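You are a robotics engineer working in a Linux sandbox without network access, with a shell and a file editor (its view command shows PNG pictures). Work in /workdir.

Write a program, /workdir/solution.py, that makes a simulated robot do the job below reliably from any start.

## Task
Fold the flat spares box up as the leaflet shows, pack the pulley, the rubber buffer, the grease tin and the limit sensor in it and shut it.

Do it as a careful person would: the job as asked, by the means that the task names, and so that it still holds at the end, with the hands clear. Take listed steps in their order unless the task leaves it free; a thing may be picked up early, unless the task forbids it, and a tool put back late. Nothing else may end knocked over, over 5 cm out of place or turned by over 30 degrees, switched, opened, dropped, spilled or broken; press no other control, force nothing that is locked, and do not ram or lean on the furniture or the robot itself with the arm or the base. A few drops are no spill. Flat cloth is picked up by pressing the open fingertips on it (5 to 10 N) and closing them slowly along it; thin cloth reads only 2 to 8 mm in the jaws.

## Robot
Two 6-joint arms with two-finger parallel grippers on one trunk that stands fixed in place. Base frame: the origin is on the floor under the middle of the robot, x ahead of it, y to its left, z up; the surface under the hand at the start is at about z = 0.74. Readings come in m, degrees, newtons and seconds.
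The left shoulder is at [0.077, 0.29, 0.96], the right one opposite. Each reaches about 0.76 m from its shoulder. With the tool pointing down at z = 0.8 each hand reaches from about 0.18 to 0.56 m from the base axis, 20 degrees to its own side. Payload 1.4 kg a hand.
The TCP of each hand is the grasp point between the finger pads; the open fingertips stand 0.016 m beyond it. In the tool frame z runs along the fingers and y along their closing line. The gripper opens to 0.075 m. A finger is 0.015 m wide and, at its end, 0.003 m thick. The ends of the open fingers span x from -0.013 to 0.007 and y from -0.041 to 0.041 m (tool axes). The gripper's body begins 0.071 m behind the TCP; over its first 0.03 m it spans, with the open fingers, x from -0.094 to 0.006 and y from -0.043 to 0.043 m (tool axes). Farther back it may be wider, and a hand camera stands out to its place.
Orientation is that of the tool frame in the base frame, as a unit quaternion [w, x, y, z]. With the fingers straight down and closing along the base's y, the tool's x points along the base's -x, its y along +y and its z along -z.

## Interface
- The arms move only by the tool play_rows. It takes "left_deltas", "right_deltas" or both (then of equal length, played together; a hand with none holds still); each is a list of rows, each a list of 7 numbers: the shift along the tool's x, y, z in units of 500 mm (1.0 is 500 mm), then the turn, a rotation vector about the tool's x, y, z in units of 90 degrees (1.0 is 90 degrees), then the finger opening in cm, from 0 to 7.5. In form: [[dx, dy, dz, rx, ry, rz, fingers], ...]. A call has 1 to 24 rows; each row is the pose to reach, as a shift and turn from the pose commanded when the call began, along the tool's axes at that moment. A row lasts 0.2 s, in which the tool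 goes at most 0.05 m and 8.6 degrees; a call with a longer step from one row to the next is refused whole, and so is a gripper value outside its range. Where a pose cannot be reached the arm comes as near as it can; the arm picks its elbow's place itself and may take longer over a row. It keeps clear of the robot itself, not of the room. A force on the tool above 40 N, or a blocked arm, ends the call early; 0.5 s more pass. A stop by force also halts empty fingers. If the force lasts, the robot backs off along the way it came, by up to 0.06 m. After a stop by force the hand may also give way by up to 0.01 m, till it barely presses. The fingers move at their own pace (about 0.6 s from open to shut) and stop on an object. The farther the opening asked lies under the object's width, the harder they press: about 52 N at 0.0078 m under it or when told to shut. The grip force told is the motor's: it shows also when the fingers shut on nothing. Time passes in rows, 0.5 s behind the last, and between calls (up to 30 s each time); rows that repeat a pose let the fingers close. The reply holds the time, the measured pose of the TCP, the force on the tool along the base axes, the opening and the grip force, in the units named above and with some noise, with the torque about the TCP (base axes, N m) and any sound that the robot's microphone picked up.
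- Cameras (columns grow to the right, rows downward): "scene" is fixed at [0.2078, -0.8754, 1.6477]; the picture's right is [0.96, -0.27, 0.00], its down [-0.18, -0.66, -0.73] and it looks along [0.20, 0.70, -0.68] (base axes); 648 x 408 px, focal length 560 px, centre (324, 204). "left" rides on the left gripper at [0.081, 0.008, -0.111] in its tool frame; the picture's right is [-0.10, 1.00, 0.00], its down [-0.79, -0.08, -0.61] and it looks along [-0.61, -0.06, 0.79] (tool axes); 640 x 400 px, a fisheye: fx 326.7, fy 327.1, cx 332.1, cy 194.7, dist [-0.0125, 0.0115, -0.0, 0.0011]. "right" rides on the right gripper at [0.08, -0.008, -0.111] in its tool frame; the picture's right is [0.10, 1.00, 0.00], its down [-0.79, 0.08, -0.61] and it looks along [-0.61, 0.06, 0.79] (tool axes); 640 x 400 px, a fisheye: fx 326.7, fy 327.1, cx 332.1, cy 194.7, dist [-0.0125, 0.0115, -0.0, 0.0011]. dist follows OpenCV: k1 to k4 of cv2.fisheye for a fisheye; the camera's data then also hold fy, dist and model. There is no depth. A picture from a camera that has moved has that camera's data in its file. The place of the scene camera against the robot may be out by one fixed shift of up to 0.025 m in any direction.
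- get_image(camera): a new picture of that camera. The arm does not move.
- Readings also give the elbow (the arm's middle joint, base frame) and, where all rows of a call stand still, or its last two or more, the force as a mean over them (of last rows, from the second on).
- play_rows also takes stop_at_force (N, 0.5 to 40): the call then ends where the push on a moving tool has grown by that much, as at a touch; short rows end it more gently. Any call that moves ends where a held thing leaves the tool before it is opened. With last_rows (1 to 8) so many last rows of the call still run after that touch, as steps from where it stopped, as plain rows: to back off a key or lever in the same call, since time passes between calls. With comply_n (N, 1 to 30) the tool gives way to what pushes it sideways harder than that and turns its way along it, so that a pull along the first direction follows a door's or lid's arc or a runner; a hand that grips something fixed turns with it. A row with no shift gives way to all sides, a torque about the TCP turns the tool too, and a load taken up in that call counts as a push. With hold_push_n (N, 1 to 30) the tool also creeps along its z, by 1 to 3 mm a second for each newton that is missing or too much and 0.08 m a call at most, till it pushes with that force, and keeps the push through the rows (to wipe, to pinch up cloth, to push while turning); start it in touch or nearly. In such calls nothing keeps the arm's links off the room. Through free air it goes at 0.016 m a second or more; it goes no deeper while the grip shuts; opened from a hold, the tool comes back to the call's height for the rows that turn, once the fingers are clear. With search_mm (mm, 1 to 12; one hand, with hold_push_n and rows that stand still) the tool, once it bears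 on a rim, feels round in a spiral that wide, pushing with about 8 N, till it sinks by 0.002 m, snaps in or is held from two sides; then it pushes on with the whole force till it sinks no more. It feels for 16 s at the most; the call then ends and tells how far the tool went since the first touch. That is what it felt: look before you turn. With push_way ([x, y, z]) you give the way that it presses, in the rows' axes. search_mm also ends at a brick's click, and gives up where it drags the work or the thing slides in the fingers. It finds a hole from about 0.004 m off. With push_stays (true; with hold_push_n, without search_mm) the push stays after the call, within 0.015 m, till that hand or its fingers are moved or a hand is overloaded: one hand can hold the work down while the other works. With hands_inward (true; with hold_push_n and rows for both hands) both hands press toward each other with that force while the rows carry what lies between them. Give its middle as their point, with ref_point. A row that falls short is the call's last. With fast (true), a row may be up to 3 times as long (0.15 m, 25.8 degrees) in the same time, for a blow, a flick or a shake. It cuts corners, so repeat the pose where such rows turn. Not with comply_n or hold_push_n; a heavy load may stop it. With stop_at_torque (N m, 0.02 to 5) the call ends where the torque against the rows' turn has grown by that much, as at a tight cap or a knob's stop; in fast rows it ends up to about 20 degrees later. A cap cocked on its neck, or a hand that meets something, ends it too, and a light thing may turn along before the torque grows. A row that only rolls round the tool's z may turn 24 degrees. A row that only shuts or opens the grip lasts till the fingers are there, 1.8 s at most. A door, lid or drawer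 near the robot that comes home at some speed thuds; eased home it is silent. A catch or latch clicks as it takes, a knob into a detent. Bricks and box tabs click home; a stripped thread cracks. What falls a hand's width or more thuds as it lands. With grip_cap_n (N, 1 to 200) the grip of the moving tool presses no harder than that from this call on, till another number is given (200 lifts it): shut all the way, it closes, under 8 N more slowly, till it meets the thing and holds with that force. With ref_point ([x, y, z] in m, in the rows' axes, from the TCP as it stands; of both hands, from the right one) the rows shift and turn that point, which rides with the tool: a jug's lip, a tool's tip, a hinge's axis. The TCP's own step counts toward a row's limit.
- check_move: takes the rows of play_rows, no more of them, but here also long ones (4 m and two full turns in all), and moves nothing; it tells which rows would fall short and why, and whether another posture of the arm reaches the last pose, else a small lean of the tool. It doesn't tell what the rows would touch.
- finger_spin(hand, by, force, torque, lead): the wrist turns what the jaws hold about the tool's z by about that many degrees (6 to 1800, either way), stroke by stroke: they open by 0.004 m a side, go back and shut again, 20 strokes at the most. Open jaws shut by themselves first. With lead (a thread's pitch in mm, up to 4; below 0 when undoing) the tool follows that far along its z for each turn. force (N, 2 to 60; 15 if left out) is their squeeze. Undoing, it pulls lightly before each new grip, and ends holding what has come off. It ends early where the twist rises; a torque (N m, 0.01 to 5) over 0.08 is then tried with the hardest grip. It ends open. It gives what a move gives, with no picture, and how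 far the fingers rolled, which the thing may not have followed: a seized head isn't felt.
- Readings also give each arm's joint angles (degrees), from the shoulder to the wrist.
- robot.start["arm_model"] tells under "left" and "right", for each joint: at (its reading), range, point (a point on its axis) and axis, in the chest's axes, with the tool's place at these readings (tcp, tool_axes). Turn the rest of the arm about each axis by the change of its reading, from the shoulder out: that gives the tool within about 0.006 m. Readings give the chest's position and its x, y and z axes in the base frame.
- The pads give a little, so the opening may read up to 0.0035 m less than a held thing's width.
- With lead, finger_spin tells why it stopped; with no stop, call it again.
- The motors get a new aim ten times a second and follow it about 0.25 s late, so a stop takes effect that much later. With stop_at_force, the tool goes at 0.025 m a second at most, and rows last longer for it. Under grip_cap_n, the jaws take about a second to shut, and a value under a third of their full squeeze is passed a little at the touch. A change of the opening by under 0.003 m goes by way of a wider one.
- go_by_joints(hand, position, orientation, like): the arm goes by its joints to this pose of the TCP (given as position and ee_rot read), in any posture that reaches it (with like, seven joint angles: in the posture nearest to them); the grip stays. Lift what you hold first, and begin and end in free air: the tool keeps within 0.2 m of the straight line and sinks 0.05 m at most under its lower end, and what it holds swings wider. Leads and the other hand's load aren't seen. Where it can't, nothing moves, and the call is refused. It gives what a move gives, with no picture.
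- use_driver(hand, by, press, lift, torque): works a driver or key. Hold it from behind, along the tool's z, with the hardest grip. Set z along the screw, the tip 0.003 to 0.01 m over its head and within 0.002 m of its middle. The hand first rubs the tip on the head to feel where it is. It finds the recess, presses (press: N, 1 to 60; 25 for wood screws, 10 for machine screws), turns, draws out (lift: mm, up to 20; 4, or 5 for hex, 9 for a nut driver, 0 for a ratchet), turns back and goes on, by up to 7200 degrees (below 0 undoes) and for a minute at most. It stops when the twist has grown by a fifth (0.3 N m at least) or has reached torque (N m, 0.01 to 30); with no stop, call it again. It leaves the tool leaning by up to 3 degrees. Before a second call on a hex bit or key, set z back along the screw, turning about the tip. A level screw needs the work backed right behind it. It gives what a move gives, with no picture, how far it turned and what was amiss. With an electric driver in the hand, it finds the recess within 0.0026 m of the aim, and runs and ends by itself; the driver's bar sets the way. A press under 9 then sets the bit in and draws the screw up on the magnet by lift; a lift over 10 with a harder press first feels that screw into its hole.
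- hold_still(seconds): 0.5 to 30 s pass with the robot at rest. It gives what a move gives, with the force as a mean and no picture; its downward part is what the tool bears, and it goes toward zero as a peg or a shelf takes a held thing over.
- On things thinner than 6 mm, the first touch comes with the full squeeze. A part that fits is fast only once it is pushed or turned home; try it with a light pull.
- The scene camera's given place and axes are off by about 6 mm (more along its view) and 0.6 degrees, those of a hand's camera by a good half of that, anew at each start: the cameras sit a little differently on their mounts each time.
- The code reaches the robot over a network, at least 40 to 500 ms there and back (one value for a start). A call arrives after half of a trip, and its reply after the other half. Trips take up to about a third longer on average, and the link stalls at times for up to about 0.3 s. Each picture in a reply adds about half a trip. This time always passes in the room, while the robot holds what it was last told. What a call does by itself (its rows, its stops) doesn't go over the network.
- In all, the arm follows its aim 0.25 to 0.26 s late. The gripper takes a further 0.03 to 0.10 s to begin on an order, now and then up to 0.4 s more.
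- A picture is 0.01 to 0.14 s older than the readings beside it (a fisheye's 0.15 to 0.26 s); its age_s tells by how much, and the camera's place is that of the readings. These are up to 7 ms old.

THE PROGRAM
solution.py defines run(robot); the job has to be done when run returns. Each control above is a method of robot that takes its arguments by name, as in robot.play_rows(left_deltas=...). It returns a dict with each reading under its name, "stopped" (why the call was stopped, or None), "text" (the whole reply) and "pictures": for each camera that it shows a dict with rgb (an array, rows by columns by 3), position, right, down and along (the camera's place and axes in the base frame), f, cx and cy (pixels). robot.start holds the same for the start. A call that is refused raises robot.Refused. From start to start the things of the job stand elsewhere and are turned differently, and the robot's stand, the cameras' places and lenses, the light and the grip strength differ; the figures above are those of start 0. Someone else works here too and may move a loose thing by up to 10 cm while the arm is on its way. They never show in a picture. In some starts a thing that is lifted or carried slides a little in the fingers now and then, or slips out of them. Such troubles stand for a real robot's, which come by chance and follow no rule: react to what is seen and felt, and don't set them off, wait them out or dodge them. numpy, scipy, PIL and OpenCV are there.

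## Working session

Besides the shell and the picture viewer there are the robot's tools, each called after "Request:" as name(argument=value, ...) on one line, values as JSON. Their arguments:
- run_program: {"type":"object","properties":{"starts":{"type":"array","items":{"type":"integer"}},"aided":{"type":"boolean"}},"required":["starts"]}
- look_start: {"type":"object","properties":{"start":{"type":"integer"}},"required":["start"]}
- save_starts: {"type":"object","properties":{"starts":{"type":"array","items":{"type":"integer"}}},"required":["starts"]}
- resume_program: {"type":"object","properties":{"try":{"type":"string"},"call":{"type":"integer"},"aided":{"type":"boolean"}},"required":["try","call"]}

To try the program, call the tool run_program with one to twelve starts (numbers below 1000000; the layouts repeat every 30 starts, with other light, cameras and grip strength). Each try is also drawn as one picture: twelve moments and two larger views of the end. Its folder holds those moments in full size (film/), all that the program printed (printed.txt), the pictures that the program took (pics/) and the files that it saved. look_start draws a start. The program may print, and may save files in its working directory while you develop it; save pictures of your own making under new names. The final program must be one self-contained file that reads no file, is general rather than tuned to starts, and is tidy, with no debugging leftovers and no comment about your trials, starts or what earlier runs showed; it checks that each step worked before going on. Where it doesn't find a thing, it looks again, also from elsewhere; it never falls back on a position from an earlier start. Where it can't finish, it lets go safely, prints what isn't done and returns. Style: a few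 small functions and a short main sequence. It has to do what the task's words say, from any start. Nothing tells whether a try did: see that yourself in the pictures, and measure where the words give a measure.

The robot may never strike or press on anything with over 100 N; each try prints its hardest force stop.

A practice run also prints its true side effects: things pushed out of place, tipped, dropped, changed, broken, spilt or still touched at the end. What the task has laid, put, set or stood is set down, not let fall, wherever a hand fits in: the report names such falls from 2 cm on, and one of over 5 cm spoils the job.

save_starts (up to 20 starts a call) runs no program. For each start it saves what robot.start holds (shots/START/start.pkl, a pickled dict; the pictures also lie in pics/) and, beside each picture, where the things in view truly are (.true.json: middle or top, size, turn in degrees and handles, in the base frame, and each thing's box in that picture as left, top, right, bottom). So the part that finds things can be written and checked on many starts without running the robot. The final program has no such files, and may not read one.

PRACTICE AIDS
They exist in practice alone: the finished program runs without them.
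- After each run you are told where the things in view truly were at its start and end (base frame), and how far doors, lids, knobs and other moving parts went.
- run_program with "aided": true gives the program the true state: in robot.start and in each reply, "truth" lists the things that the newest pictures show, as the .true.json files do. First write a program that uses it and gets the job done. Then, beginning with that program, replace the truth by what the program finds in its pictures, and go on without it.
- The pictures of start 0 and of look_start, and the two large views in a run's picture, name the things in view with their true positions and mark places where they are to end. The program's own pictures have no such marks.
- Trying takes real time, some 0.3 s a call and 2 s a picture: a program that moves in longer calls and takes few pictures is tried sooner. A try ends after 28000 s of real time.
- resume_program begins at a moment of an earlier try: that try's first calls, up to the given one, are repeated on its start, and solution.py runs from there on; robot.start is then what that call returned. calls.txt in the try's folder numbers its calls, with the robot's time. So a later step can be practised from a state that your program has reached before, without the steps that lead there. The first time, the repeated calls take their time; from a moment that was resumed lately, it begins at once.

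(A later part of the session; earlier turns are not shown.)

```bash
cd /workdir; cat src/f_fold.py
```

```text
# ---------------------------------------------------------------- holding and sliding the box

def drag_blank(bot, goal):
    """Slides the flat blank with the fingertips of both hands, which go farther than the card since the arms give."""
    spots, start = {bot.left: (0, .11 if bot.box['front wall'] < 10 else .04, CARD), bot.right: (0, -.15, CARD)}, bot.box.pose

    def way(arm, share, press=0, rows=1):
        pull = apply(goal, spots[arm]) - apply(start, spots[arm])
        beyond = pull * [.25 if pull[0] > 0 else .1, .06, 0] + .016 * pull / max(norm(pull), .012)
        return Way(pose(apply(between(start, goal, share), spots[arm]) + share * beyond) @ DOWN, 0, -press * UP, rows)

    count = max(3, *(steps(way(arm, 0).tip, way(arm, 1).tip, .017, 8) for arm in spots))
    bot.move({arm: [raised(arm.way, .02), raised(way(arm, 0), .04)] for arm in spots})
    bot.move({arm: [raised(way(arm, 0), -.001), way(arm, 0, 8, 2)] for arm in spots}, speed=.06, settle=0)
    bot.move({arm: [way(arm, (k + 1) / count, 8) for k in range(count)] for arm in spots}, hold_push_n=5)
    bot.move({arm: [way(arm, 1, -2, 8), raised(way(arm, 1), .09)] for arm in spots})
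    bot.box.state[:3], bot.station = (*goal[:2, 3], bearing(goal[:, 0])), goal
    for arm in spots:
        arm.in_step = False
        bot.hover(arm, [arm.way])
        bot.look(arm)


def place_blank(bot):
    """Brings the blank square before the robot, with table all round it for the fingers."""
    goal = pose(nearest_room(bot.free & (GRID[..., 0] > .18), np.array([.352, .03]), .14, .12, .3, .195))
    clear_way(bot, goal)
    insist('the blank could not be slid into place', lambda: bot.box.lies_at(goal, .016), lambda: drag_blank(bot, goal))
    bot.station = goal


def inspect(bot, arm, y, expected=()):
    """Looks down on the box from above this place along it."""
    bot.go(arm, Way(bot.box.pose @ shift(.03, y, .12) @ DOWN, .075))
    bot.look(arm, expected)


def hold_down(bot, arm, place, lean, force):
    def way():
        return Way(bot.box.pose @ shift(*place) @ rx(lean) @ DOWN, 0, -force * UP, 3)

    bot.go(arm, backed(way(), .07))
    bot.look(arm)
    bot.move({arm: [backed(way(), .02), raised(way(), -.001), raised(way(), -.001), way()]}, speed=.08)


def let_up(bot, arm):
    bot.move({arm: [Way(arm.way.tip, rows=2), backed(arm.way, .07)]}, settle=0)


def wall_grip(place, height, opening):
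    return Way(place @ shift(0, .073, height) @ DOWN, opening)


def slide_box(bot, goal):
    """Takes the box by its front wall and slides it; the left hand keeps hold."""
    arm = bot.left
    bot.go(arm, wall_grip(bot.box.pose, .08, .04))
    bot.look(arm)
    bot.move({arm: [wall_grip(bot.box.pose, .06, .04), wall_grip(bot.box.pose, .025, .04)]})
    bot.move({arm: [wall_grip(bot.box.pose, .025, 0)]}, settle=3, grip_cap_n=25)
    bot.move({arm: [wall_grip(goal, .025, 0)]}, speed=.1, settle=2)
    bot.box.state[:3], bot.station = (*goal[:2, 3], bearing(goal[:, 0])), goal


def release_wall(bot):
    free = Way(bot.left.way.tip, .04, rows=3)
    bot.hover(bot.left, [free, raised(free, .06)], grip_cap_n=200)
    bot.look(bot.left)


# ---------------------------------------------------------------- folding

# How a hand works on a panel: its place along the crease, its turn and roll, how far the edge is pried up, the
# crease's moment, how far the panel is bent, and the angles between which it has to come to rest.
Fold = namedtuple('Fold', 'along turn roll pried moment top least most')
FOLDS = {
    'wall top': Fold(0, 0, 0, 52, 0, 0, 0, 0),
    'far side': Fold(-.044, 0, -17, 37, .2, 150, 62, 80),
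    'near side': Fold(.044, 180, 17, 37, .2, 150, 62, 80),
    'far wing': Fold(.038, 180, 24, 39, .26, 168, 84, 96),
    'near wing': Fold(-.038, 0, -24, 39, .26, 168, 84, 96),
    'flap': Fold(0, 180, 0, 39, .125, 110, 45, 65),
}


def fold_frame(box, name):
    return box.pose @ CREASES[name] @ shift(x=FOLDS[name].along)


def outer_finger(box, name, y, z, lead, opening):
    """The hand's pose with its outer fingertip at (y, z) from a crease, and lower than the inner one by `lead`."""
    fold = FOLDS[name]
    corner = fold_frame(box, name) @ shift(0, y, z + .005 * abs(sin(fold.roll)))
    return corner @ rx(-lead) @ shift(y=-opening / 2) @ ry(fold.roll) @ rz(fold.turn) @ DOWN


def over_panel(box, name):
    """From where the lifted edge of a panel shows against the table."""
    return Way(outer_finger(box, name, PANELS[name].length + .008, .05, 0, .06) @ shift(x=.035), .06)


def pry(bot, arm, name):
    """Sets one fingertip against a flat panel's edge and the other on the card beyond its crease, pinches lightly and
    tips the edge up."""
    box, fold, length = bot.box, FOLDS[name], PANELS[name].length
    frame, opening = fold_frame(box, name), min(.075, length + .028)

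    def way(gap, height, inward=0, down=0, rows=1):
        return Way(outer_finger(box, name, length + gap, height - CARD / 2, 5.5, opening), opening,
                   frame[:3, :3] @ (0, -inward, -down), rows)

    bot.hover(arm, [way(.009, .015)], grip_cap_n=11)
    height = .001
    for _ in range(4):
        bot.braced(arm, [way(.009, height + .003), way(.008, height), way(-.001, height, rows=2), way(0, height, 3, 0, 2)], speed=.06)
        gap = -arm.lag() @ frame[:3, 1]
        if abs(gap) < .004:
            break
        height += .0008 * np.sign(gap)      # the finger stuck on the table, or went over the edge
        bot.braced(arm, [way(gap, height + .004)], settle=0)
    bot.braced(arm, [way(0, 0, 3, 2), way(0, 0, 3, 17, 2)], speed=.06)
    for down in (17, 13, 9):
        bot.move({arm: [way(0, 0, 2, down)._replace(grip=0)]}, settle=2)
        if arm.width < length + .009:
            break
    width = arm.width
    if width > length - .008:
        pivot = frame @ shift(0, length - width - .001, CARD / 2)
        start = outer_finger(box, name, length, -CARD / 2, np.degrees(CARD / width), width)
        top = bearing((length * cos(fold.pried) + width - length, length * sin(fold.pried)))
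        bot.braced(arm, [Way(pivot @ rx(angle) @ inv(pivot) @ start, 0, -14 * UP) for angle in np.linspace(0, top, 6)[1:]])
    free = Way(arm.way.tip, min(.075, arm.width + .014), rows=2)
    bot.hover(arm, [free._replace(force=.7 * arm.way.force, rows=1), free, raised(free, .025), over_panel(box, name)],
              grip_cap_n=200)
    bot.look(arm, {name: 8})
    return f'{(width - length)*1000:.1f} h{height*1000:.1f} gap{gap*1000:.0f} N{down}'


def lift_edge(bot, arm, name):
    """Pries until a fingertip fits under the edge."""
    bot.go(arm, over_panel(bot.box, name))
    bot.look(arm, {name: bot.box[name]})
    insist(f'the edge of the {name} could not be lifted', lambda: bot.box[name] > 7.5,
           lambda: pry(bot, arm, name), 5)


def sweep(bot, arm, name):
    """Gets a fingertip under the lifted edge and bends the panel far past upright, since card springs back."""
    box, fold, length, start = bot.box, FOLDS[name], PANELS[name].length, bot.box[name]
    bite, opening = np.clip(length * sin(start) + .0005, .003, .007), .05

    def at(y, z, lead, force=(0, 0, 0), rows=1):
        return Way(outer_finger(box, name, y, z, lead, opening), opening, fold_frame(box, name)[:3, :3] @ force, rows)

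    def way(angle, back=0., up=0., push=1):
        outward, onward = rx(angle)[:3, 1], rx(angle)[:3, 2]
        moment = fold.moment * np.interp(angle, [0, 20, 90], [0, .65, .8]) * np.clip((angle - start) / 15, 0, 1)
        force = onward * moment / length - outward * np.interp(angle, [20, 50, 80], [6, 4, 0])
        return at(length * cos(angle) + CARD / 2 * sin(angle) + back,
                  length * sin(angle) - np.interp(angle, [start, max(60, start + 1)], [bite, .0135]) + up,
                  np.interp(angle, [60, 120], [8, 3]), force * push)

    bot.hover(arm, [way(start, .007, .025, 0)])
    bot.braced(arm, [way(start, .007, -.001, 0), way(start, 0, -.001, 0), way(start, 0, -.001)._replace(rows=2)], speed=.06)
    bot.braced(arm, [way(angle) for angle in np.linspace(start, 90, 11)[1:]])
    if fold.top < 120:
        bot.braced(arm, [way(97), way(fold.top - 6)], settle=2)
        bot.braced(arm, [way(90, push=0), way(70, push=0), way(55, .006, .035, 0)])
    else:
        y, z, push = -.6 * length, .48 * length, .83 * fold.moment / length
        ways = [at(-.3 * length, .62 * length, 4, (0, -1.3 * push, -1), 2)]
        for _ in range(3):
            bot.braced(arm, ways + [at(y, z, 3, (0, -push, -3), 2)])
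            lag = (inv(fold_frame(box, name)) @ arm.tip())[1, 3] + opening / 2 - y
            ways, push = [], push + np.clip(300 * lag, -3, 3)
            if lag < .004:
                break
        low = y * np.tan(np.radians(fold.top))
        bot.braced(arm, [at(y, z, 3, (0, -push, -3), 2), at(y, low, 3, (0, -.6 * push, -9), 4)], settle=2)
        bot.braced(arm, [at(y, z, 3, rows=3), at(0, .7 * length, 5, rows=2), at(.012, length + .025, 5)])
    bot.look(arm, {name: (fold.least + fold.most) / 2})


def raise_panel(bot, arm, name):
    def act():
        if bot.box[name] < 40:
            lift_edge(bot, arm, name)
        sweep(bot, arm, name)

    insist(f'the {name} is not up', lambda: bot.box[name] > FOLDS[name].least, act, 4)


def fold_sides(bot):
    """The inner wall's edge is pried up first, while there is still room for the hand."""
    place_blank(bot)
    if bot.box['wall top'] < 7.5:
        hold_down(bot, bot.right, (0, -.16, CARD), 15, 14)
        lift_edge(bot, bot.left, 'wall top')
        let_up(bot, bot.right)
    hold_down(bot, bot.right, (-.008, -.052, CARD), 21, 20)
    for name in ('far side', 'near side'):
        raise_panel(bot, bot.left, name)
    let_up(bot, bot.right)


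def push_ear(bot, arm, name):
    """Takes an ear round with the closed fingers; its side gives way a little."""
    box, side, start = bot.box, PANELS[name].parent, bot.box[name]
    far, front = 1 if 'far' in name else -1, 1 if 'front' in name else -1

    def way(angle, back=0., up=0., push=1):
        ear = box.crease(name, {side: np.interp(angle, [30, 110], [box[side], 88])}) @ rx(angle)
        tip = pose(apply(ear, (far * .002, .036, -.0063 - back)) + up * UP, box.pose[:3, :3]) @ rx(-10 * front) @ rz(20 * front)
        return Way(tip @ DOWN, 0, ear[:3, 2] * push * np.clip((angle - start) / 20, 0, 1))

    bot.go(arm, way(start, .018, .05, 0))
    bot.look(arm, {side: box[side]})
    bot.move({arm: [way(start, .018, 0, 0)] + [way(angle) for angle in np.linspace(start, 138, 11)]}, speed=.1, settle=2)
    bot.hover(arm, [way(angle, push=0) for angle in (120, 105, 90)] + [way(90, .004, .06, 0)], speed=.1)
    bot.look(arm, {name: 70, side: box[side] - 3})


def hold_base(bot):
    """The right hand holds the base down while the left one works on the front."""
    bot.go(bot.left, Way(bot.box.pose @ shift(.09, .12, .09) @ rx(-10) @ DOWN))
    hold_down(bot, bot.right, (0, -.03, CARD), 15, 18)


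def fold_ears(bot):
    def fold_pair(arm, end):
        for name in (f'far {end} ear', f'near {end} ear'):
            insist(f'the {name} is not in', lambda: bot.box[name] > 52, lambda: push_ear(bot, arm, name))

    place_blank(bot)
    bot.park(bot.right)
    hold_down(bot, bot.left, (0, .055, CARD), -18, 14)
    fold_pair(bot.right, 'back')
    let_up(bot, bot.left)
    hold_base(bot)
    fold_pair(bot.left, 'front')


LOCKED = {'far side': 89, 'near side': 89, 'far front ear': 90, 'near front ear': 90, 'front wall': 89.5, 'wall top': 180}
SPRUNG = {'far side': 81, 'near side': 81, 'far front ear': 80, 'near front ear': 80, 'wall top': 100}


def on_inner_wall(wall, roll, reach=.0458):
    """A point on the inner wall's face and the way that it folds, in the frame of the front wall's crease."""
    top, rest = split_roll(roll)
    inner = rx(wall) @ shift(y=.0471) @ rx(top) @ shift(y=.0069) @ rx(rest)
    return apply(inner, (0, reach, -CARD / 2)), inner[:3, 2]


def raise_front_wall(bot):
    """Curls the front wall up from its free edge."""
    box, arm, opening = bot.box, bot.left, .025

    def way(wall, roll, back=0., up=0., push=1):
        frame, (edge, onward), slope = box.crease('front wall'), on_inner_wall(wall, roll), wall + roll
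        bite = np.clip(on_inner_wall(*start)[0][2], .003, .011)
        force = onward * np.interp(roll - start[1], [0, 25], [0, 2.4]) - rx(slope)[:3, 1] * np.interp(slope, [40, 100, 130], [4, 2, 0])
        tip = pose(edge - bite * rx(max(slope, 70))[:3, 1] + (0, back, up)) @ rx(-np.interp(slope, [60, 150], [20, 8]))
        return Way(frame @ tip @ shift(y=-opening / 2) @ DOWN, opening, frame[:3, :3] @ force * push)

    start = box['front wall'], box['wall top']
    bot.go(arm, way(*start, .02, .05, 0))
    bot.look(arm, {'wall top': box['wall top']})
    start = box['front wall'], box['wall top']
    bot.braced(arm, [way(*start, .012, .02, 0), way(*start, .012, -.001, 0), way(*start, 0, -.001, 0),
                     way(*start, 0, -.001)._replace(rows=2)], speed=.06)
    curl = [(start[0] + 1, start[1] + 8), (3, 32), (5, 45), (7, 60), (10, 75), (15, 90), (25, 100), (40, 102), (55, 100)]
    bot.braced(arm, [way(*angles) for angles in curl if sum(angles) > sum(start)], speed=.1)
    bot.braced(arm, [way(*angles, push=0) for angles in ((50, 80), (40, 60), (30, 45))] + [way(25, 40, .02, .04, 0)])
    bot.look(arm, {'front wall': 25, 'wall top': 45})


def pinch_side(bot, name):
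    """The right hand sets a side upright and holds it. Gives the way points to let go by."""
    arm, far = bot.right, 1 if 'far' in name else -1

    def way(out, height, opening, rows=1):
        return Way(bot.box.pose @ shift(far * (.0715 + out), -.05, height) @ ry(-2 * far) @ rx(22) @ rz(90) @ DOWN, opening, rows=rows)

    bot.go(arm, way(.006, .075, .045))
    bot.move({arm: [way(.006, .022, .045)]}, speed=.1)
    bot.move({arm: [way(0, .022, 0, 3)]}, settle=2, grip_cap_n=25)
    return [way(.003, .022, .04, 2), way(.003, .075, .04)]


def on_double_wall(box, opening, rows=2):
    return Way(box.pose @ shift(.018, .0725, .021) @ ry(13) @ DOWN, opening, -6 * UP, rows)


def roll_inner_wall(bot):
    """One fingertip on the inner wall stands the front wall up till the other meets that. The two then pinch across
    the corner and roll the inner wall over the ears."""
    box, arm = bot.box, bot.left
    frame, start = box.crease('front wall') @ shift(x=.018), (box['front wall'], box['wall top'])

    def way(wall, roll, inward=0, down=0, back=0., rows=1):
        roll = max(roll, start[1])
        inner = on_inner_wall(wall, roll, .021)[0] + (0, back + np.interp(wall + roll, [90, 140], [.003, 0]), 0)
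        span = apply(rx(wall), (0, .026, -CARD / 2)) - inner if wall > 85 else (0, .029, -.029)
        tip = frame @ pose(inner + np.divide(span, 2)) @ rx(bearing(span[1:])) @ DOWN
        return Way(tip, norm(span), frame[:3, :3] @ (0, -inward, -down), rows)

    bot.go(arm, way(*start, back=.025), height=.12)
    bot.braced(arm, [way(*start)] + [way(*angles, 4) for angles in np.linspace(start, (75, 62), 5)[1:]], speed=.08)
    bot.braced(arm, [way(86, 70, 3, 2, rows=2), way(90, 80, 2, 3, rows=3)], speed=.06)
    let_up(bot, bot.right)
    bot.move({bot.right: pinch_side(bot, 'far side')}, grip_cap_n=200)
    release = pinch_side(bot, 'near side')
    bot.move({arm: [way(90, roll, 1, 6, rows=2) for roll in (100, 120, 135, 150, 165)] + [on_double_wall(box, .011)]}, speed=.06)
    bot.move({bot.right: release}, grip_cap_n=200)
    box.update(LOCKED)


def press_ridge(bot):
    """While the left hand holds the double wall together, the right one presses its ridge down till the tabs catch."""
    box, arm, pinch = bot.box, bot.right, bot.left.way

    def way(height, force=0, rows=1):
        tip = box.pose @ shift(-.032, .076, height) @ rz(-20) @ rx(50) @ rz(-12) @ shift(y=.0034) @ DOWN
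        return Way(tip, 0, force * np.array([-.1, -.1, -1]), rows)

    bot.go(arm, backed(way(.06), .05), height=.09)
    bot.look(arm)
    bot.move({arm: [way(.065), way(.053)]}, speed=.06)
    bot.move({arm: [way(.052, 10, 3), way(.05, 22, 3), way(.047, 31, 3)]}, speed=.06)
    bot.move({bot.left: [pinch._replace(grip=grip, rows=4) for grip in (.0075, .015)]}, settle=2)
    bot.move({arm: [way(.052, 0, 4), backed(way(.06), .05), raised(backed(way(.06), .12), -.03)]})
    bot.park(arm)
    free = Way(pinch.tip, .04, rows=3)
    bot.hover(bot.left, [free, raised(free, .05)])
    inspect(bot, bot.left, .07, {'front wall': 90})


def seat_tabs(bot):
    """Presses on the wall's top so that the tabs click home."""
    top = Way(bot.box.pose @ shift(0, .071, .051) @ rz(-90) @ DOWN)
    bot.go(bot.left, raised(top, .025))
    bot.move({bot.left: [top] + [Way(top.tip, 0, -force * UP, 3) for force in (6, 14, 22)]}, speed=.06)
    bot.hover(bot.left, [top._replace(rows=2), raised(top, .03)])


def fold_front(bot):
    box = bot.box
    if not bot.tracker.fast:
        if not bot.right.way.force.any():
            place_blank(bot)
            hold_base(bot)
        insist('the front wall is not up', lambda: box['front wall'] + box['wall top'] > 50, lambda: raise_front_wall(bot))
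        bot.sounds = ''
        roll_inner_wall(bot)
        press_ridge(bot)
        if box['front wall'] < 75:
            box.update(SPRUNG)
            raise Mishap('the inner wall sprang back')
        box.update(LOCKED)
        bot.tracker.fast = set(LOCKED)
    for _ in range(2):
        if bot.sounds.count('click') < 2:
            seat_tabs(bot)


def fold_lid_flaps(bot):
    """The tuck flap is bent less than the wings: its spring against the front wall is what keeps the lid shut."""
    slide_box(bot, pose(nearest_room(bot.free & (GRID[..., 0] > .2), np.array([bot.box['x'], .11]), .125, .1, .3, .095)))
    release_wall(bot)
    hold_down(bot, bot.left, (0, -.15, CARD), -30, 18)
    for name in ('far wing', 'near wing', 'flap'):
        raise_panel(bot, bot.right, name)
    let_up(bot, bot.left)
    bot.park(bot.right)


def crease_back_ear(bot, name):
    """Now that the sides are fast, bends a back ear right over so that it stays square."""
    box, arm, start = bot.box, bot.right, bot.box[name]

    def way(angle, back=0., up=0., push=1):
        ear = box.crease(name) @ rx(angle)
        place = apply(ear, (0, .04, -CARD / 2 - np.interp(angle, [90, 170], [.004, .008]) - back)) + up * UP
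        return Way(pose(place, box.pose[:3, :3]) @ rx(22) @ ry(-22 if 'far' in name else 0) @ DOWN, 0,
                   ear[:3, 2] * push * np.interp(angle, [start, 150, 170], [0, 1.2, 2.5]))

    bot.go(arm, way(start, .015, .05, 0))
    bot.look(arm)
    bot.move({arm: [way(start, .015, 0, 0)] + [way(angle) for angle in np.linspace(start, 174, 9)]}, speed=.1, settle=2)
    bot.hover(arm, [way(angle, push=0) for angle in (153, 131, 110)] + [way(110, .004, .05, 0)], speed=.1)
    bot.look(arm, {name: 90})


def ready_to_pack(bot):
    slide_box(bot, pose(nearest_room(bot.free, np.array([.335, 0]), .08, .08, .28, .1)))
    for name in ('far back ear', 'near back ear'):
        crease_back_ear(bot, name)
    bot.park(bot.right)
    release_wall(bot)
```

```bash
cd /workdir; cat src/c_parts.py src/e_carry.py src/g_shut.py
```

```text
# ---------------------------------------------------------------- the parts and the table

# Length and width of its coloured part, the heights between which that lies, and its colour test on the logarithms
# of red and blue against green and on the brightness against the table's.
Part = namedtuple('Part', 'length width foot top test')
PARTS = {
    'grease tin': Part(.041, .04, .012, .018, lambda red, blue, light: (blue < -.5) & (red < .5)),
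    'limit sensor': Part(.045, .023, 0, .017, lambda red, blue, light: (red > .5) & (blue > -.25)),
    'rubber buffer': Part(.035, .033, 0, .014, lambda red, blue, light: (light < .55) & (abs(red) < .25)),
    'pulley': Part(.038, .035, 0, .018, lambda red, blue, light: (light > .55) & (abs(red) < .12) & (blue > -.07)),
}
Sighting = namedtuple('Sighting', 'score place heading')

CELL = .002
GRID = np.stack(np.meshgrid(np.arange(.06, .8, CELL), np.arange(-.56, .56, CELL), [TABLE], indexing='ij'), -1)[:, :, 0]


def distances(place):
    return norm(GRID[..., :2] - place[:2], axis=2)


def blobs(mask):
    """The patches of a mask, without its pinholes and thin lines."""
    mask = cv2.morphologyEx(np.uint8(mask), cv2.MORPH_CLOSE, np.ones((3, 3), np.uint8))
    cv2.fillPoly(mask, cv2.findContours(mask, cv2.RETR_EXTERNAL, cv2.CHAIN_APPROX_SIMPLE)[0], 1)
    mask = cv2.morphologyEx(mask, cv2.MORPH_OPEN, cv2.getStructuringElement(cv2.MORPH_ELLIPSE, (9, 9)))
    count, labels = cv2.connectedComponents(mask)
    return (labels == label for label in range(1, count))


def footprint(cells, smear):
    """Width, length and heading of the thing that covers these cells when its height smears it along a vector."""
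    cells, way = cells - cells.mean(0), smear / (norm(smear) + 1e-9)
    cells = cells - np.outer(cells @ way, way) * min(.9, .9 * norm(smear) / (4 * (cells @ way).std()))
    spans, directions = np.linalg.eigh(np.cov(cells.T))
    return *(4 * np.sqrt(spans)), bearing(directions[:, 1])


def ring(image, place, inner, outer):
    radii = distances(place)
    return image[(radii > inner) & (radii < outer)].mean()


def sightings(view, name):
    """The patches in a view that look like this part, scored by size, surroundings and nearness."""
    part, found, eye = PARTS[name], [], view.camera()[:3, 3]
    uv = view.project(GRID + (part.foot + part.top) / 2 * UP)
    red, green, blue = cv2.split(pixels(view.rgb, uv) + 4)
    ground = np.float32(abs(pixels(view.card, uv)) > .5)
    light = green * cv2.blur(ground, (61, 61)) / (cv2.blur(green * ground, (61, 61)) + 1e-3)
    for blob in blobs(part.test(np.log(red / green), np.log(blue / green), light) & (green > 4.5)):
        place = GRID[blob].mean(0)
        smear = (place - eye)[:2] / (eye[2] - TABLE) * (part.top - part.foot)
        width, length, heading = footprint(GRID[blob][:, :2], smear)
        misfit = max(abs(np.log([width / part.width, length / part.length])))
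        if misfit > .25 or norm(place - eye) > .52:
            continue
        radius, top = (part.length + norm(smear)) / 2, place[:2] + smear / 2
        around = ring(ground, place, radius + .006, radius + .013)
        dark_hub = ring(light, top, .0035, .007) < .78 * ring(light, top, .01, .014)
        if around > .5 and not (name == 'pulley' and dark_hub):     # that would be a guide roller
            found.append(Sighting(around - 2 * misfit - norm(place - eye), place, heading))
    return found


def free_table(views, box, parts):
    """The cells of the table that hold nothing but the blank and its parts."""
    seen = np.array([pixels(view.card, view.project(GRID)) for view in views])
    square = np.ones((9, 9), np.uint8)
    green = cv2.morphologyEx(np.uint8((seen < -.5).any(0)), cv2.MORPH_OPEN, square)
    table = cv2.fillConvexPoly(np.zeros_like(green), cv2.convexHull(cv2.findNonZero(green)), 1)
    ours = covered(box, box.pose, .012) | np.any([distances(part.place) < .045 for part in parts.values()], 0)
    return table & cv2.morphologyEx(green | ours, cv2.MORPH_CLOSE, square)


def covered(box, place, margin):
    """The cells within a margin of the box if it lay at this place."""
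    points = apply(place @ inv(box.pose), box.place(POINTS))
    cells = np.int32((points - GRID[0, 0])[:, 1::-1] / CELL + .5)
    outside = cv2.fillConvexPoly(np.ones(GRID.shape[:2], np.uint8), cv2.convexHull(cells), 0)
    return cv2.distanceTransform(outside, cv2.DIST_L2, 5) * CELL <= margin


def nearest_room(free, wish, near, far, right, left):
    """The place nearest to the one wished for that has this much free table on its four sides."""
    near, far, right, left = (int(length / CELL) for length in (near, far, right, left))
    room = cv2.erode(np.uint8(free), np.ones((near + far + 1, right + left + 1), np.uint8), anchor=(right, near),
                     borderValue=0)
    if not room.any():
        raise Mishap('there is no room on the table')
    return GRID[room > 0][distances(wish)[room > 0].argmin()]


# ---------------------------------------------------------------- carrying the parts

SLOTS = [(.027, -.026), (.027, .026), (-.025, -.026), (-.025, .026)]


def grasp_tip(place, heading, lean):
    """The fingertips round a part that stands at this place."""
    return leaning(place + .009 * UP, heading, lean) @ shift(z=.006 / cos(lean) - .004 * sin(lean))


def choose_grasp(bot, name):
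    """The arm, heading, lean and finger opening with which a part is reached most upright."""
    _, place, lying = bot.parts[name]
    for lean in range(5, 55, 5):
        for arm in sorted(bot.arms, key=lambda arm: norm(place - arm.points[0])):
            heading, width = bearing(place - arm.points[0]), PARTS[name].width
            if name == 'limit sensor':
                quarters = round((heading - lying) / 90)
                heading, width = lying + 90 * quarters, .044 if quarters % 2 else .024
            if all(arm.reaches(shift(z=height) @ grasp_tip(place, heading, lean - 5)) for height in (0, .06)):
                return arm, heading, lean, width + .02
    raise Mishap(f'the {name} is out of reach')


def pick_up(bot, name):
    """Looks at a part from close by and grips it. Gives the grasp, or None."""
    arm, heading, lean, opening = choose_grasp(bot, name)
    place = bot.parts[name].place
    bot.park(bot.left if arm is bot.right else bot.right)
    bot.go(arm, raised(Way(grasp_tip(place, heading, lean) @ shift(z=-.03), .075), .025))
    seen = sightings(bot.view(arm), name)
    if not seen:
        find_parts(bot, look_around(bot, VIEWPOINTS[1:3]), [name])
        return None
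    bot.parts[name] = min(seen, key=lambda s: norm(s.place - place))
    if norm(bot.parts[name].place - place) > .015:
        return None
    if name == 'limit sensor':
        heading += (bot.parts[name].heading - heading + 45) % 90 - 45
    grasp = Way(grasp_tip(bot.parts[name].place, heading, lean), opening)
    bot.move({arm: [raised(grasp, .028), grasp]}, speed=.1)
    bot.move({arm: [Way(grasp.tip)]}, settle=3, grip_cap_n=20)
    if arm.width > .012:
        return arm, heading, lean
    bot.hover(arm, [grasp, raised(grasp, .06)], grip_cap_n=200)


def carry(bot, name, destination, height):
    """One go at taking a part to the pose that `destination` gives for its hand's heading. Tells whether it is there."""
    grasp = pick_up(bot, name)
    if not grasp:
        return False
    arm, heading, lean = grasp
    place, heading = destination(arm, heading)
    width, down = arm.width, Way(grasp_tip(place + .001 * UP, heading, max(min(lean, 10), lean - 18)))
    over = raised(down, TABLE + height - place[2])
    bot.move({arm: [raised(arm.way, height), over]})
    held = arm.width > .012
    if held:
        bot.move({arm: [down]}, speed=.1, settle=2)
        held = arm.width > .012
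    free = Way(arm.way.tip, width + .01, rows=3)
    bot.hover(arm, [free, Way(over.tip, free.grip) if held else raised(free, .03)], grip_cap_n=200)
    bot.parts[name] = bot.parts[name]._replace(place=place)
    if not held:
        find_parts(bot, look_around(bot, VIEWPOINTS[1:3]), [name])
    return held


def clear_way(bot, goal):
    """Moves the parts that lie where the blank is to be slid and worked on."""
    path = [between(bot.box.pose, goal, share) for share in np.linspace(0, 1, 6)[1:]]
    needed = np.any([covered(bot.box, place, .02) for place in path], 0) | covered(bot.box, goal, .042)
    for name in PARTS:
        if needed[distances(bot.parts[name].place) < CELL].any():
            room = bot.free & ~needed
            for other in set(PARTS) - {name}:
                room &= distances(bot.parts[other].place) > .05
            place = nearest_room(room, bot.parts[name].place, .008, .03, .02, .02)
            if not any(carry(bot, name, lambda arm, _: (place, bearing(place - arm.points[0])), .028) for _ in range(5)):
                raise Mishap(f'the {name} could not be moved out of the way')


def pack(bot):
    """The parts that need the most lean take the far slots."""
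    order = sorted(set(PARTS) - bot.packed, key=lambda name: -choose_grasp(bot, name)[2])
    for name, slot in zip(order, SLOTS[len(bot.packed):]):
        def destination(*_):
            return apply(bot.box.pose, (*slot, CARD)), bot.box['heading']

        if not any(carry(bot, name, destination, .06) for _ in range(6)):
            raise Mishap(f'the {name} is not packed')
        bot.packed.add(name)


# ---------------------------------------------------------------- shutting the lid

def lid_frame(back, lid):
    """The lid in the frame of the back wall's crease."""
    return rx(back) @ shift(y=.0471) @ rx(lid)


def lift_lid(bot):
    """Lifts the lid by its flap and lowers it again, so that it stays a little off the table."""
    box, arm = bot.box, bot.right

    def way(back, lid, tilt, opening=0., pull=0, rows=1):
        frame = box.crease('back wall')
        tip = pose(apply(lid_frame(back, lid), (0, .143, 0))) @ rx(tilt) @ shift(z=.02) @ rz(180) @ DOWN
        return Way(frame @ tip, opening, (frame @ rx(back))[:3, 1] * pull, rows)

    bot.go(arm, raised(way(box['back wall'], box['lid'], 0, .04), .045))
    bot.look(arm)
    start = box['back wall'], box['lid'], 0
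    bot.move({arm: [raised(way(*start, .04), .025), way(*start, .04)]})
    bot.move({arm: [way(*start)]}, settle=3, grip_cap_n=20)
    bot.move({arm: [way(*angles, pull=1) for angles in ((8, 2, 10), (18, 4, 20), (28, 6, 26), (38, 8, 26), (48, 10, 22))]
              + [way(34, 8, 25), way(20, 4, 20)]}, speed=.1)
    bot.hover(arm, [way(16, 3, 15, .06, rows=3), raised(way(16, 3, 10, .06), .05)], grip_cap_n=200)
    bot.look(arm, {'back wall': 12})


def on_lid(box, slope, reach, opening=.02, force=(0, 0, 0), rows=1, lean=42, back=89):
    """The right hand's outer finger on the sloping lid, `reach` from its crease."""
    finger = apply(lid_frame(back, 180 - slope - back), (0, reach, -CARD / 2))
    tip = box.crease('back wall') @ pose(finger) @ rx(-lean) @ shift(y=-opening / 2) @ rz(180) @ DOWN
    return Way(tip, opening, box.pose[:3, :3] @ force, rows)


def on_flap(box, slope, angle, reach=.024, out=0., push=0., rows=1):
    """The left hand's closed fingers on the outside of the flap."""
    crease = box.crease('back wall')
    flap = crease @ lid_frame(89, 91 - slope) @ shift(y=.143) @ rx(angle)
    place = apply(flap, (0, reach, -CARD / 2 - .0035 * abs(sin(angle - slope - 38)) - out))
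    return Way(pose(place, crease[:3, :3]) @ rx(38) @ rz(180) @ DOWN, 0, flap[:3, 2] * push, rows)


def swing_lid(bot):
    """Takes the back wall and the lid over with a finger under the lid's end, then holds the lid near its crease."""
    box, arm = bot.box, bot.right
    frame, start = box.crease('back wall'), (box['back wall'], box['lid'])

    def way(back, lid, away=0., bite=.032, push=.8):
        panel = lid_frame(back, lid)
        finger = apply(panel, (0, .143, -CARD / 2)) + (0, away, 0) - bite * rx(max(back + lid, 50))[:3, 1]
        return Way(frame @ pose(finger) @ rx(-40) @ shift(y=-.0375) @ rz(180) @ DOWN, .075, (frame @ panel)[:3, 2] * push)

    bot.hover(arm, [way(*start, .04, -.03, 0), way(*start, .016, .03, 0)])
    arc = [(start[0] + 8, start[1] + 2), (45, 5), (60, 7), (77, 9), (88, 16), (90, 26), (90, 38), (90, 48)]
    bot.move({arm: [way(*angles) for angles in arc]}, speed=.1)
    bot.move({arm: [on_lid(box, 35, .108, .04, lean=45, back=90), on_lid(box, 30, .105, lean=45, back=90),
                    on_lid(box, 30, .055)]}, speed=.08)


def tuck_flap(bot):
    """The left hand bends the flap in behind the front wall while the right one presses the lid down."""
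    box, left, right = bot.box, bot.left, bot.right

    def lid(slope, push, press, rows, back=89):
        return on_lid(box, slope, .055, force=(0, push, -press), rows=rows, back=back)

    wall = left.way.tip
    bot.hover(left, [Way(wall, rows=2), Way(shift(0, .01, .004) @ wall), Way(shift(0, .045, .02) @ wall)])
    bot.move({right: [lid(19, 0, 2, 3)]}, speed=.06)
    bot.look(left, {'back wall': 89, 'lid': 70})
    bot.hover(left, [on_flap(box, 19, 57, out=.025)])
    bot.move({left: [on_flap(box, 19, angle, push=push) for angle, push in ((57, 0), (75, 1.4), (95, 3), (112, 4.2))],
              right: [lid(19, 0, 2, 4), lid(19, 3, 4, 4)]}, speed=.04, settle=2)
    bot.move({left: [on_flap(box, 9, 109, .017, push=5, rows=6)], right: [lid(9, 4, 9, 6)]}, speed=.04, settle=2)
    flap = left.way.tip
    bot.move({left: [Way(shift(0, .012, .004) @ flap, rows=2), Way(shift(0, .06, .04) @ flap)], right: [lid(8, 1, 4, 3)]}, speed=.06)
    bot.move({right: [lid(0, 3, 9, 4, 90)]}, speed=.06, settle=2)
    bot.hover(right, [raised(right.way, .07)], speed=.05)
    bot.look(left, {'back wall': 88, 'lid': 93, 'flap': 85})


def shut(bot):
    box = bot.box
    bot.park(bot.right)
    hold_down(bot, bot.left, (0, .072, .0497), -46, 9)
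    insist('the lid could not be lifted', lambda: box['back wall'] + box['lid'] > 7, lambda: lift_lid(bot))
    swing_lid(bot)
    tuck_flap(bot)


# ---------------------------------------------------------------- the job

def let_go(bot):
    """Eases off, opens and takes both hands up and aside."""
    bot.move({arm: [Way(arm.way.tip, arm.way.grip, rows=3)] for arm in bot.arms})
    free = {arm: Way(shift(z=.004) @ arm.way.tip, np.clip(arm.width + .008, .04, .075), rows=3) for arm in bot.arms}
    bot.move({arm: [way, raised(way, .06)] for arm, way in free.items()}, grip_cap_n=200)
    for arm in bot.arms:
        bot.park(arm)


STEPS = [survey, fold_sides, fold_ears, fold_front, fold_lid_flaps, ready_to_pack, pack, shut]


def start_over(bot):
    """Lets go and looks how things stand."""
    let_go(bot)
    if bot.free is not None:
        views = look_around(bot, VIEWPOINTS[:3])
        if not bot.tracker.recover(views):
            raise Mishap('the box was lost from sight')
        bot.station = bot.box.pose
        find_parts(bot, views, set(PARTS) - bot.packed)


def carry_out(bot, step):
    """Each step goes by the state that it finds, so after a mishap it is begun anew. Gives the last mishap, if all tries fail."""
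    for attempt in range(6):
        try:
            if attempt:
                start_over(bot)
            return step(bot)
        except (Mishap, bot.robot.Refused) as mishap:
            trouble = mishap
    return trouble


def run(robot):
    bot = Worker(robot)
    for number, step in enumerate(STEPS):
        trouble = carry_out(bot, step)
        if trouble:
            print(f'Stopped: {trouble}. Not done:', ', '.join(left.__name__.replace('_', ' ') for left in STEPS[number:]))
            break
    let_go(bot)
```

```bash
cd /workdir; cat src/zdev.py src/zcoll.py; ls runs | tail -12; ls runs/080_start17
```

```text
# ======== development
import pickle,sys,time,traceback,os
np.set_printoptions(formatter={'float':lambda v:f'{v:.0f}'},linewidth=250)
TN={k:'flat spares box '+k.replace('far','left').replace('near','right').replace('wing','lid wing').replace('flap','lid flap') for k in PANELS if k!='base'}
SH={k:''.join(w[0] for w in k.split()).upper() if ' ' in k else k for k in PANELS}
SH.update({'front wall':'front','far wing':'Fwing','near wing':'Nwing','back wall':'back','inner wall':'inner','wall top':'top'})
class D: tries=2; calls=0; out=None; truth={}; fresh={}; gauge=np.zeros(3); mingap=(1,''); looks=[]; fix=False; bot=None; verbose=0
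def P(*a): print(D.calls,*a,file=D.out,flush=True); print(D.calls,*a,file=D.det,flush=True)
def caller(depth=2):
    f=sys._getframe(depth)
    while f.f_code.co_name in ('move','hover','go','braced','park','dmove','dlook','look','<lambda>','act','call','note'): f=f.f_back
    return f.f_code.co_name
class Proxy:
    def __init__(s,r): s.r=r; s.start=r.start; s.Refused=r.Refused
    def __getattr__(s,n):
        def call(**kw):
            D.calls+=1
            try: rep=getattr(s.r,n)(**kw)
            except s.r.Refused as e: P('  ! refused',n,str(e)[:150]); raise
            if n=='go_by_joints': P('  ! resync',kw['hand'])
            if n=='get_image':
                D.fresh={t['name']:t for t in rep.get('truth',[])}; D.truth.update(D.fresh)
            D.reply=rep
            if n=='get_image' and 'heard' in rep['text']: P('  ! picture',[l for l in rep['text'].split('\n') if 'heard' in l])
            for l in rep['text'].split('\n'):
                if l.strip() and n!='get_image' and 'joints allow' not in l and not l.startswith(('t:','left_','right_','chest','stops so')): P('  !',caller(),l[:170])
            b=D.bot
            if n=='play_rows': D.last=(caller(),rep)
            if b and n!='get_image':
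                g=gap(*[spheres(a,a.q+a.unread(a.weight(a.q)),a.width) for a in b.arms])
                if g[0]<.006: P(f'  ~ gap {g[0]*1000:.0f} {g[1]}')
            return rep
        return call
def true_angles():
    a={k:D.fresh[n]['now'] for k,n in TN.items() if n in D.fresh}
    if 'inner wall' in a and 'wall top' in a: D.split=f"{a['wall top']:.0f}+{a['inner wall']:.0f}"; a['wall top']+=a['inner wall']
    else: a.pop('wall top',None); D.split=''
    a.pop('inner wall',None); return a
def true_pose():
    t=D.fresh.get('flat spares box')
    return None if t is None else np.array([*t['centre'][:2],(t['yaw']+360)%360-180])
_track=Tracker.track
def dtrack(s,view,moved):
    tip=lambda: (inv(s.box.pose)@view.arm.hand(view.q,view.weight)@TIP)[:3,3]
    rec=dict(call=D.calls,tag=caller(),state=s.state.copy(),spread=s.spread.copy(),postures=dict(s.postures),arm=view.arm.name,q=view.q,width=view.width,moved=dict(moved),true=true_angles(),pose=true_pose(),lens={k:v for k,v in view.lens.items() if k!='rgb'})
    before=tip(); t=time.process_time(); ok=_track(s,view,moved); t=time.process_time()-t; rec['after']=s.state.copy()
    with open('looks.pkl','ab') as f: pickle.dump(rec,f)
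    tr=rec['true']; b=s.box
    ang=' '.join(f"{SH[k]}={b[k]:.0f}"+((f"({D.split})" if k=='wall top' else f"({tr[k]:.0f})") if k in tr else '') for k in STATE[3:] if k in moved or k in tr and abs(tr[k]-b[k])>5)
    tp=rec['pose']; e='' if tp is None else (b.state[:3]-tp-D.gauge)*[1000,1000,1]
    P(rec['tag'],view.arm.name[0],('' if ok else 'LOST ')+f'{s.agreement(view):.2f}',f'd{(tip()-before)*1000}',ang,f'e{e}' if tp is not None and (abs(e).max()>3.5 or D.verbose) else '',f'slow{t:.1f}' if t>1.2 else '')
    if D.fix:
        for k in tr:
            if abs(tr[k]-b[k])>12: b[k]=tr[k]; P('  FIX',k)
    return ok
Tracker.track=dtrack
_recover=Tracker.recover
def drecover(s,views):
    before=s.state.copy(); spread=s.spread.copy(); ok=_recover(s,views); D.fresh=D.truth; tr=true_angles(); b=s.box; tp=true_pose()
    P('recover',ok,[round(float(s.agreement(v)),2) for v in views],' '.join(f"{SH[k]}={b[k]:.0f}({tr[k]:.0f})" for k in tr if abs(tr[k]-b[k])>4),tp is not None and (b.state[:3]-tp-D.gauge)*[1000,1000,1])
    if D.fix:
        for k in tr:
            if abs(tr[k]-b[k])>9: b[k]=tr[k]
    return ok
Tracker.recover=drecover
_pry=pry
def pry(bot,arm,name):
    P(f'   pry {name} excess {_pry(bot,arm,name)}')
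_move=Worker.move
def dmove(s,plans,*a,**kw):
    r=_move(s,plans,*a,**kw); c=caller(); Bi=inv(s.box.pose)
    print(D.calls,c,*[f"| {arm.name[0].upper() if arm in plans else arm.name[0]} {(Bi@arm.tip())[:3,3]*1000} lag{Bi[:3,:3]@arm.lag()*1000} w{arm.width*1000:.1f} F{Bi[:3,:3]@np.array(D.reply.get(arm.name+'_mean force',D.reply[arm.name+'_force']))} want{-Bi[:3,:3]@arm.way.force}" for arm in s.arms],file=D.det,flush=True)
    return r
Worker.move=dmove
_pick=pick_up
def pick_up(bot,name):
    r=_pick(bot,name); t=D.truth.get(name)
    P('pick',name,r and f'{r[0].name} h{r[1]:.0f} lean{r[2]} w{r[0].width*1000:.1f}','err',t and (bot.parts[name].place[:2]-t['centre'][:2]-D.gauge[:2])*1000); return r
_carry=carry
def carry(bot,name,*a):
    r=_carry(bot,name,*a); P('carry',name,r); return r
def save(bot,tag):
    arms=[{k:v for k,v in a.__dict__.items() if k!='errors'} for a in bot.arms]
    for a in arms: a['way']=tuple(a['way'])
    pickle.dump(dict(state=bot.tracker.state,spread=bot.tracker.spread,postures=bot.tracker.postures,arms=arms,parts={k:tuple(v) for k,v in bot.parts.items()},free=bot.free,station=bot.station,packed=bot.packed,fast=bot.tracker.fast,calls=D.calls,gauge=D.gauge,truth=D.truth),open(tag+'.pkl','wb'))
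    P('== SAVE',tag,bot.box.state[:3]*[1000,1000,1],f'cpu {time.process_time():.0f}')
def restore(robot,path):
    d=pickle.load(open(path,'rb')); bot=Worker.__new__(Worker); bot.robot=robot; t=bot.tracker=Tracker()
    t.state[:]=d['state']; t.spread=d['spread']; t.postures=d['postures']; t.fast=d.get('fast',set(LOCKED) if t.box['wall top']>170 else set()); t.box.update(LOCKED if t.fast else {}); bot.box=t.box; bot.arms=[]
    for a,sl in zip(d['arms'],Tracker.ARMS.values()):
        arm=Arm.__new__(Arm); arm.__dict__.update(a); arm.way=Way(*a['way']); arm.errors=t.state[sl]; bot.arms.append(arm)
    bot.left,bot.right=bot.arms; bot.parts={k:Sighting(*v) for k,v in d['parts'].items()}; bot.free=d['free']; bot.sounds=''; bot.station=d['station']; bot.packed=d['packed']
    D.calls=d['calls']; D.gauge=d['gauge']; D.truth=d['truth']; return bot
def after_survey(bot):
    t=D.truth.get('flat spares box')
    if t: D.gauge=bot.box.state[:3]-[*t['centre'][:2],(t['yaw']+360)%360-180]
    P('gauge',D.gauge*[1000,1000,1],{k.split()[-1]:((v.place[:2]-D.truth[k]['centre'][:2]-D.gauge[:2])*1000,round(float(v.score),2)) for k,v in bot.parts.items() if k in D.truth},'edge',GRID[bot.free>0][:,0].min().round(3))
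    cv2.imwrite('free.png',bot.free[::-1,::-1]*255)
def dev(robot,steps=None,resume=None):
    D.out=open('out.txt','w'); D.det=open('det.txt','w'); robot=Proxy(robot); D.truth={t['name']:t for t in robot.start.get('truth',[])}
    if resume:
        import glob
        f=[f for f in glob.glob(f'/workdir/runs/{resume[0]:03d}_*/{resume[1]}.pkl') if f.split('/')[-2].split('_')[1]==os.getcwd().split('_')[-1]]
        bot=restore(robot,(f or glob.glob(f'/workdir/runs/{resume[0]:03d}_*/{resume[1]}.pkl'))[0])
        steps=steps or STEPS[[s.__name__ for s in STEPS].index(resume[1])+1:]
    else: bot=Worker(robot); pickle.dump({k:v for k,v in robot.start.items() if k!='pictures'},open('start.pkl','wb'))
    D.bot=bot
    try:
        for st in steps or STEPS:
            for attempt in range(D.tries):
                try:
                    if attempt: start_over(bot)
                    st(bot); break
                except (Mishap,robot.Refused) as e:
                    P('MISHAP',e)
                    if attempt==D.tries-1: raise
            if st is survey: after_survey(bot)
            save(bot,st.__name__)
        P('DONE')
    except (Mishap,robot.Refused) as e: P('UNFINISHED',e)
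    except Exception: P('CRASH',traceback.format_exc()[-500:]); return
    let_go(bot)
_view=Worker.view
def dview(s,arm):
    v=_view(s,arm)
    with open('views.pkl','ab') as f: pickle.dump(dict(call=D.calls,tag=caller(),arm=arm.name,q=v.q,width=v.width,state=s.tracker.state.copy(),truth=D.fresh,lens={k:x for k,x in v.lens.items() if k!='rgb'}),f)
    return v
Worker.view=dview
def tr(bot,tag,arm=None,keys=('front wall','wall top','inner wall','far side','near side','far front ear','near front ear')):
    arm=arm or bot.left; rep=D.reply; seen={}
    for cam in ('scene',arm.name):
        bot.robot.get_image(camera=cam); seen.update(D.fresh)
        if all(TN[k] in seen for k in keys): break
    Bi=inv(bot.box.pose); D.reply=rep; D.fresh=seen; tp=true_pose()
    P('TR',tag,(Bi@arm.tip())[:3,3]*1000,f'w{arm.width*1000:.1f} g{rep[arm.name+"_grip_force"]:.0f}','F',Bi[:3,:3]@np.array(rep.get(arm.name+'_mean force',rep[arm.name+'_force'])),' '.join(f"{SH[k]}={seen[TN[k]]['now']:.0f}" for k in keys if TN[k] in seen),'' if tp is None else (tp+D.gauge-bot.box.state[:3])*[1000,1000,1])
def here(): return int(os.getcwd().split('start')[-1].split('/')[0].split('_')[0])
def spheres(arm,q,w,true=True):
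    T,ax,p=arm.chain(q)
    S=[]
    def add(P,r,n): S.append((*P,r,n))
    for s in (1,-1):
        for x,y,z,r in ((-.003,.002,.010,.005),(-.007,.004,-.012,.011),(-.014,.007,-.04,.017),(-.04,.004,-.058,.016)): add(apply(T,(x,s*min(w/2+y,.04),z)),r,0)
    for x in (-.079,-.044,-.009):
        for y in (-.031,0,.031): add(apply(T,(x,y,-.086)),.019,1)
    for z in (-.12,-.145,-.17): add(apply(T,(-.043,0,z)),.031,2)
    for x in (.005,.025,.045,.065): add(apply(T,(x,0,-.122)),.009,3)
    add(apply(T,(.086,0,-.118)),.02,3)
    add(p[4],.034,4); add(p[4]+.015*ax[4],.034,4); add((p[3]+p[5])/2,.036,4)
    for s in (-.012,.012): add(p[3]+s*ax[3],.036,5)
    d=p[3]-p[2]; n=np.cross(ax[2],d/norm(d)); n*=np.sign(n[2]); 
    for s in np.linspace(0,.9,8): add(p[3]-s*d+n*.06*s*1.0,.034,5)
    add(p[2],.052,6)
    for s in np.linspace(0,.9,7): add(p[1]+s*(p[2]-p[1]),.037,7)
    S=np.array(S)
    if true: S[:,:3]=apply(arm.foot(),S[:,:3])
    return S
LINKS='finger body motor camera wrist forearm elbow upper'.split()
def gap(A,B):
    D=norm(A[:,None,:3]-B[None,:,:3],axis=2)-A[:,None,3]-B[None,:,3]
    i,j=np.unravel_index(D.argmin(),D.shape); return D[i,j],LINKS[int(A[i,4])]+'/'+LINKS[int(B[j,4])]
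071_start18
071_start26
071_start7
072_start7
073_start7
074_start7
075_start7
076_start7
077_start7
078_start7
079_start17
080_start17
calls.txt
det.txt
film
film.png
fold_lid_flaps.pkl
looks.pkl
out.txt
pack.pkl
pics
printed.txt
ready_to_pack.pkl
solution.py
views.pkl
```

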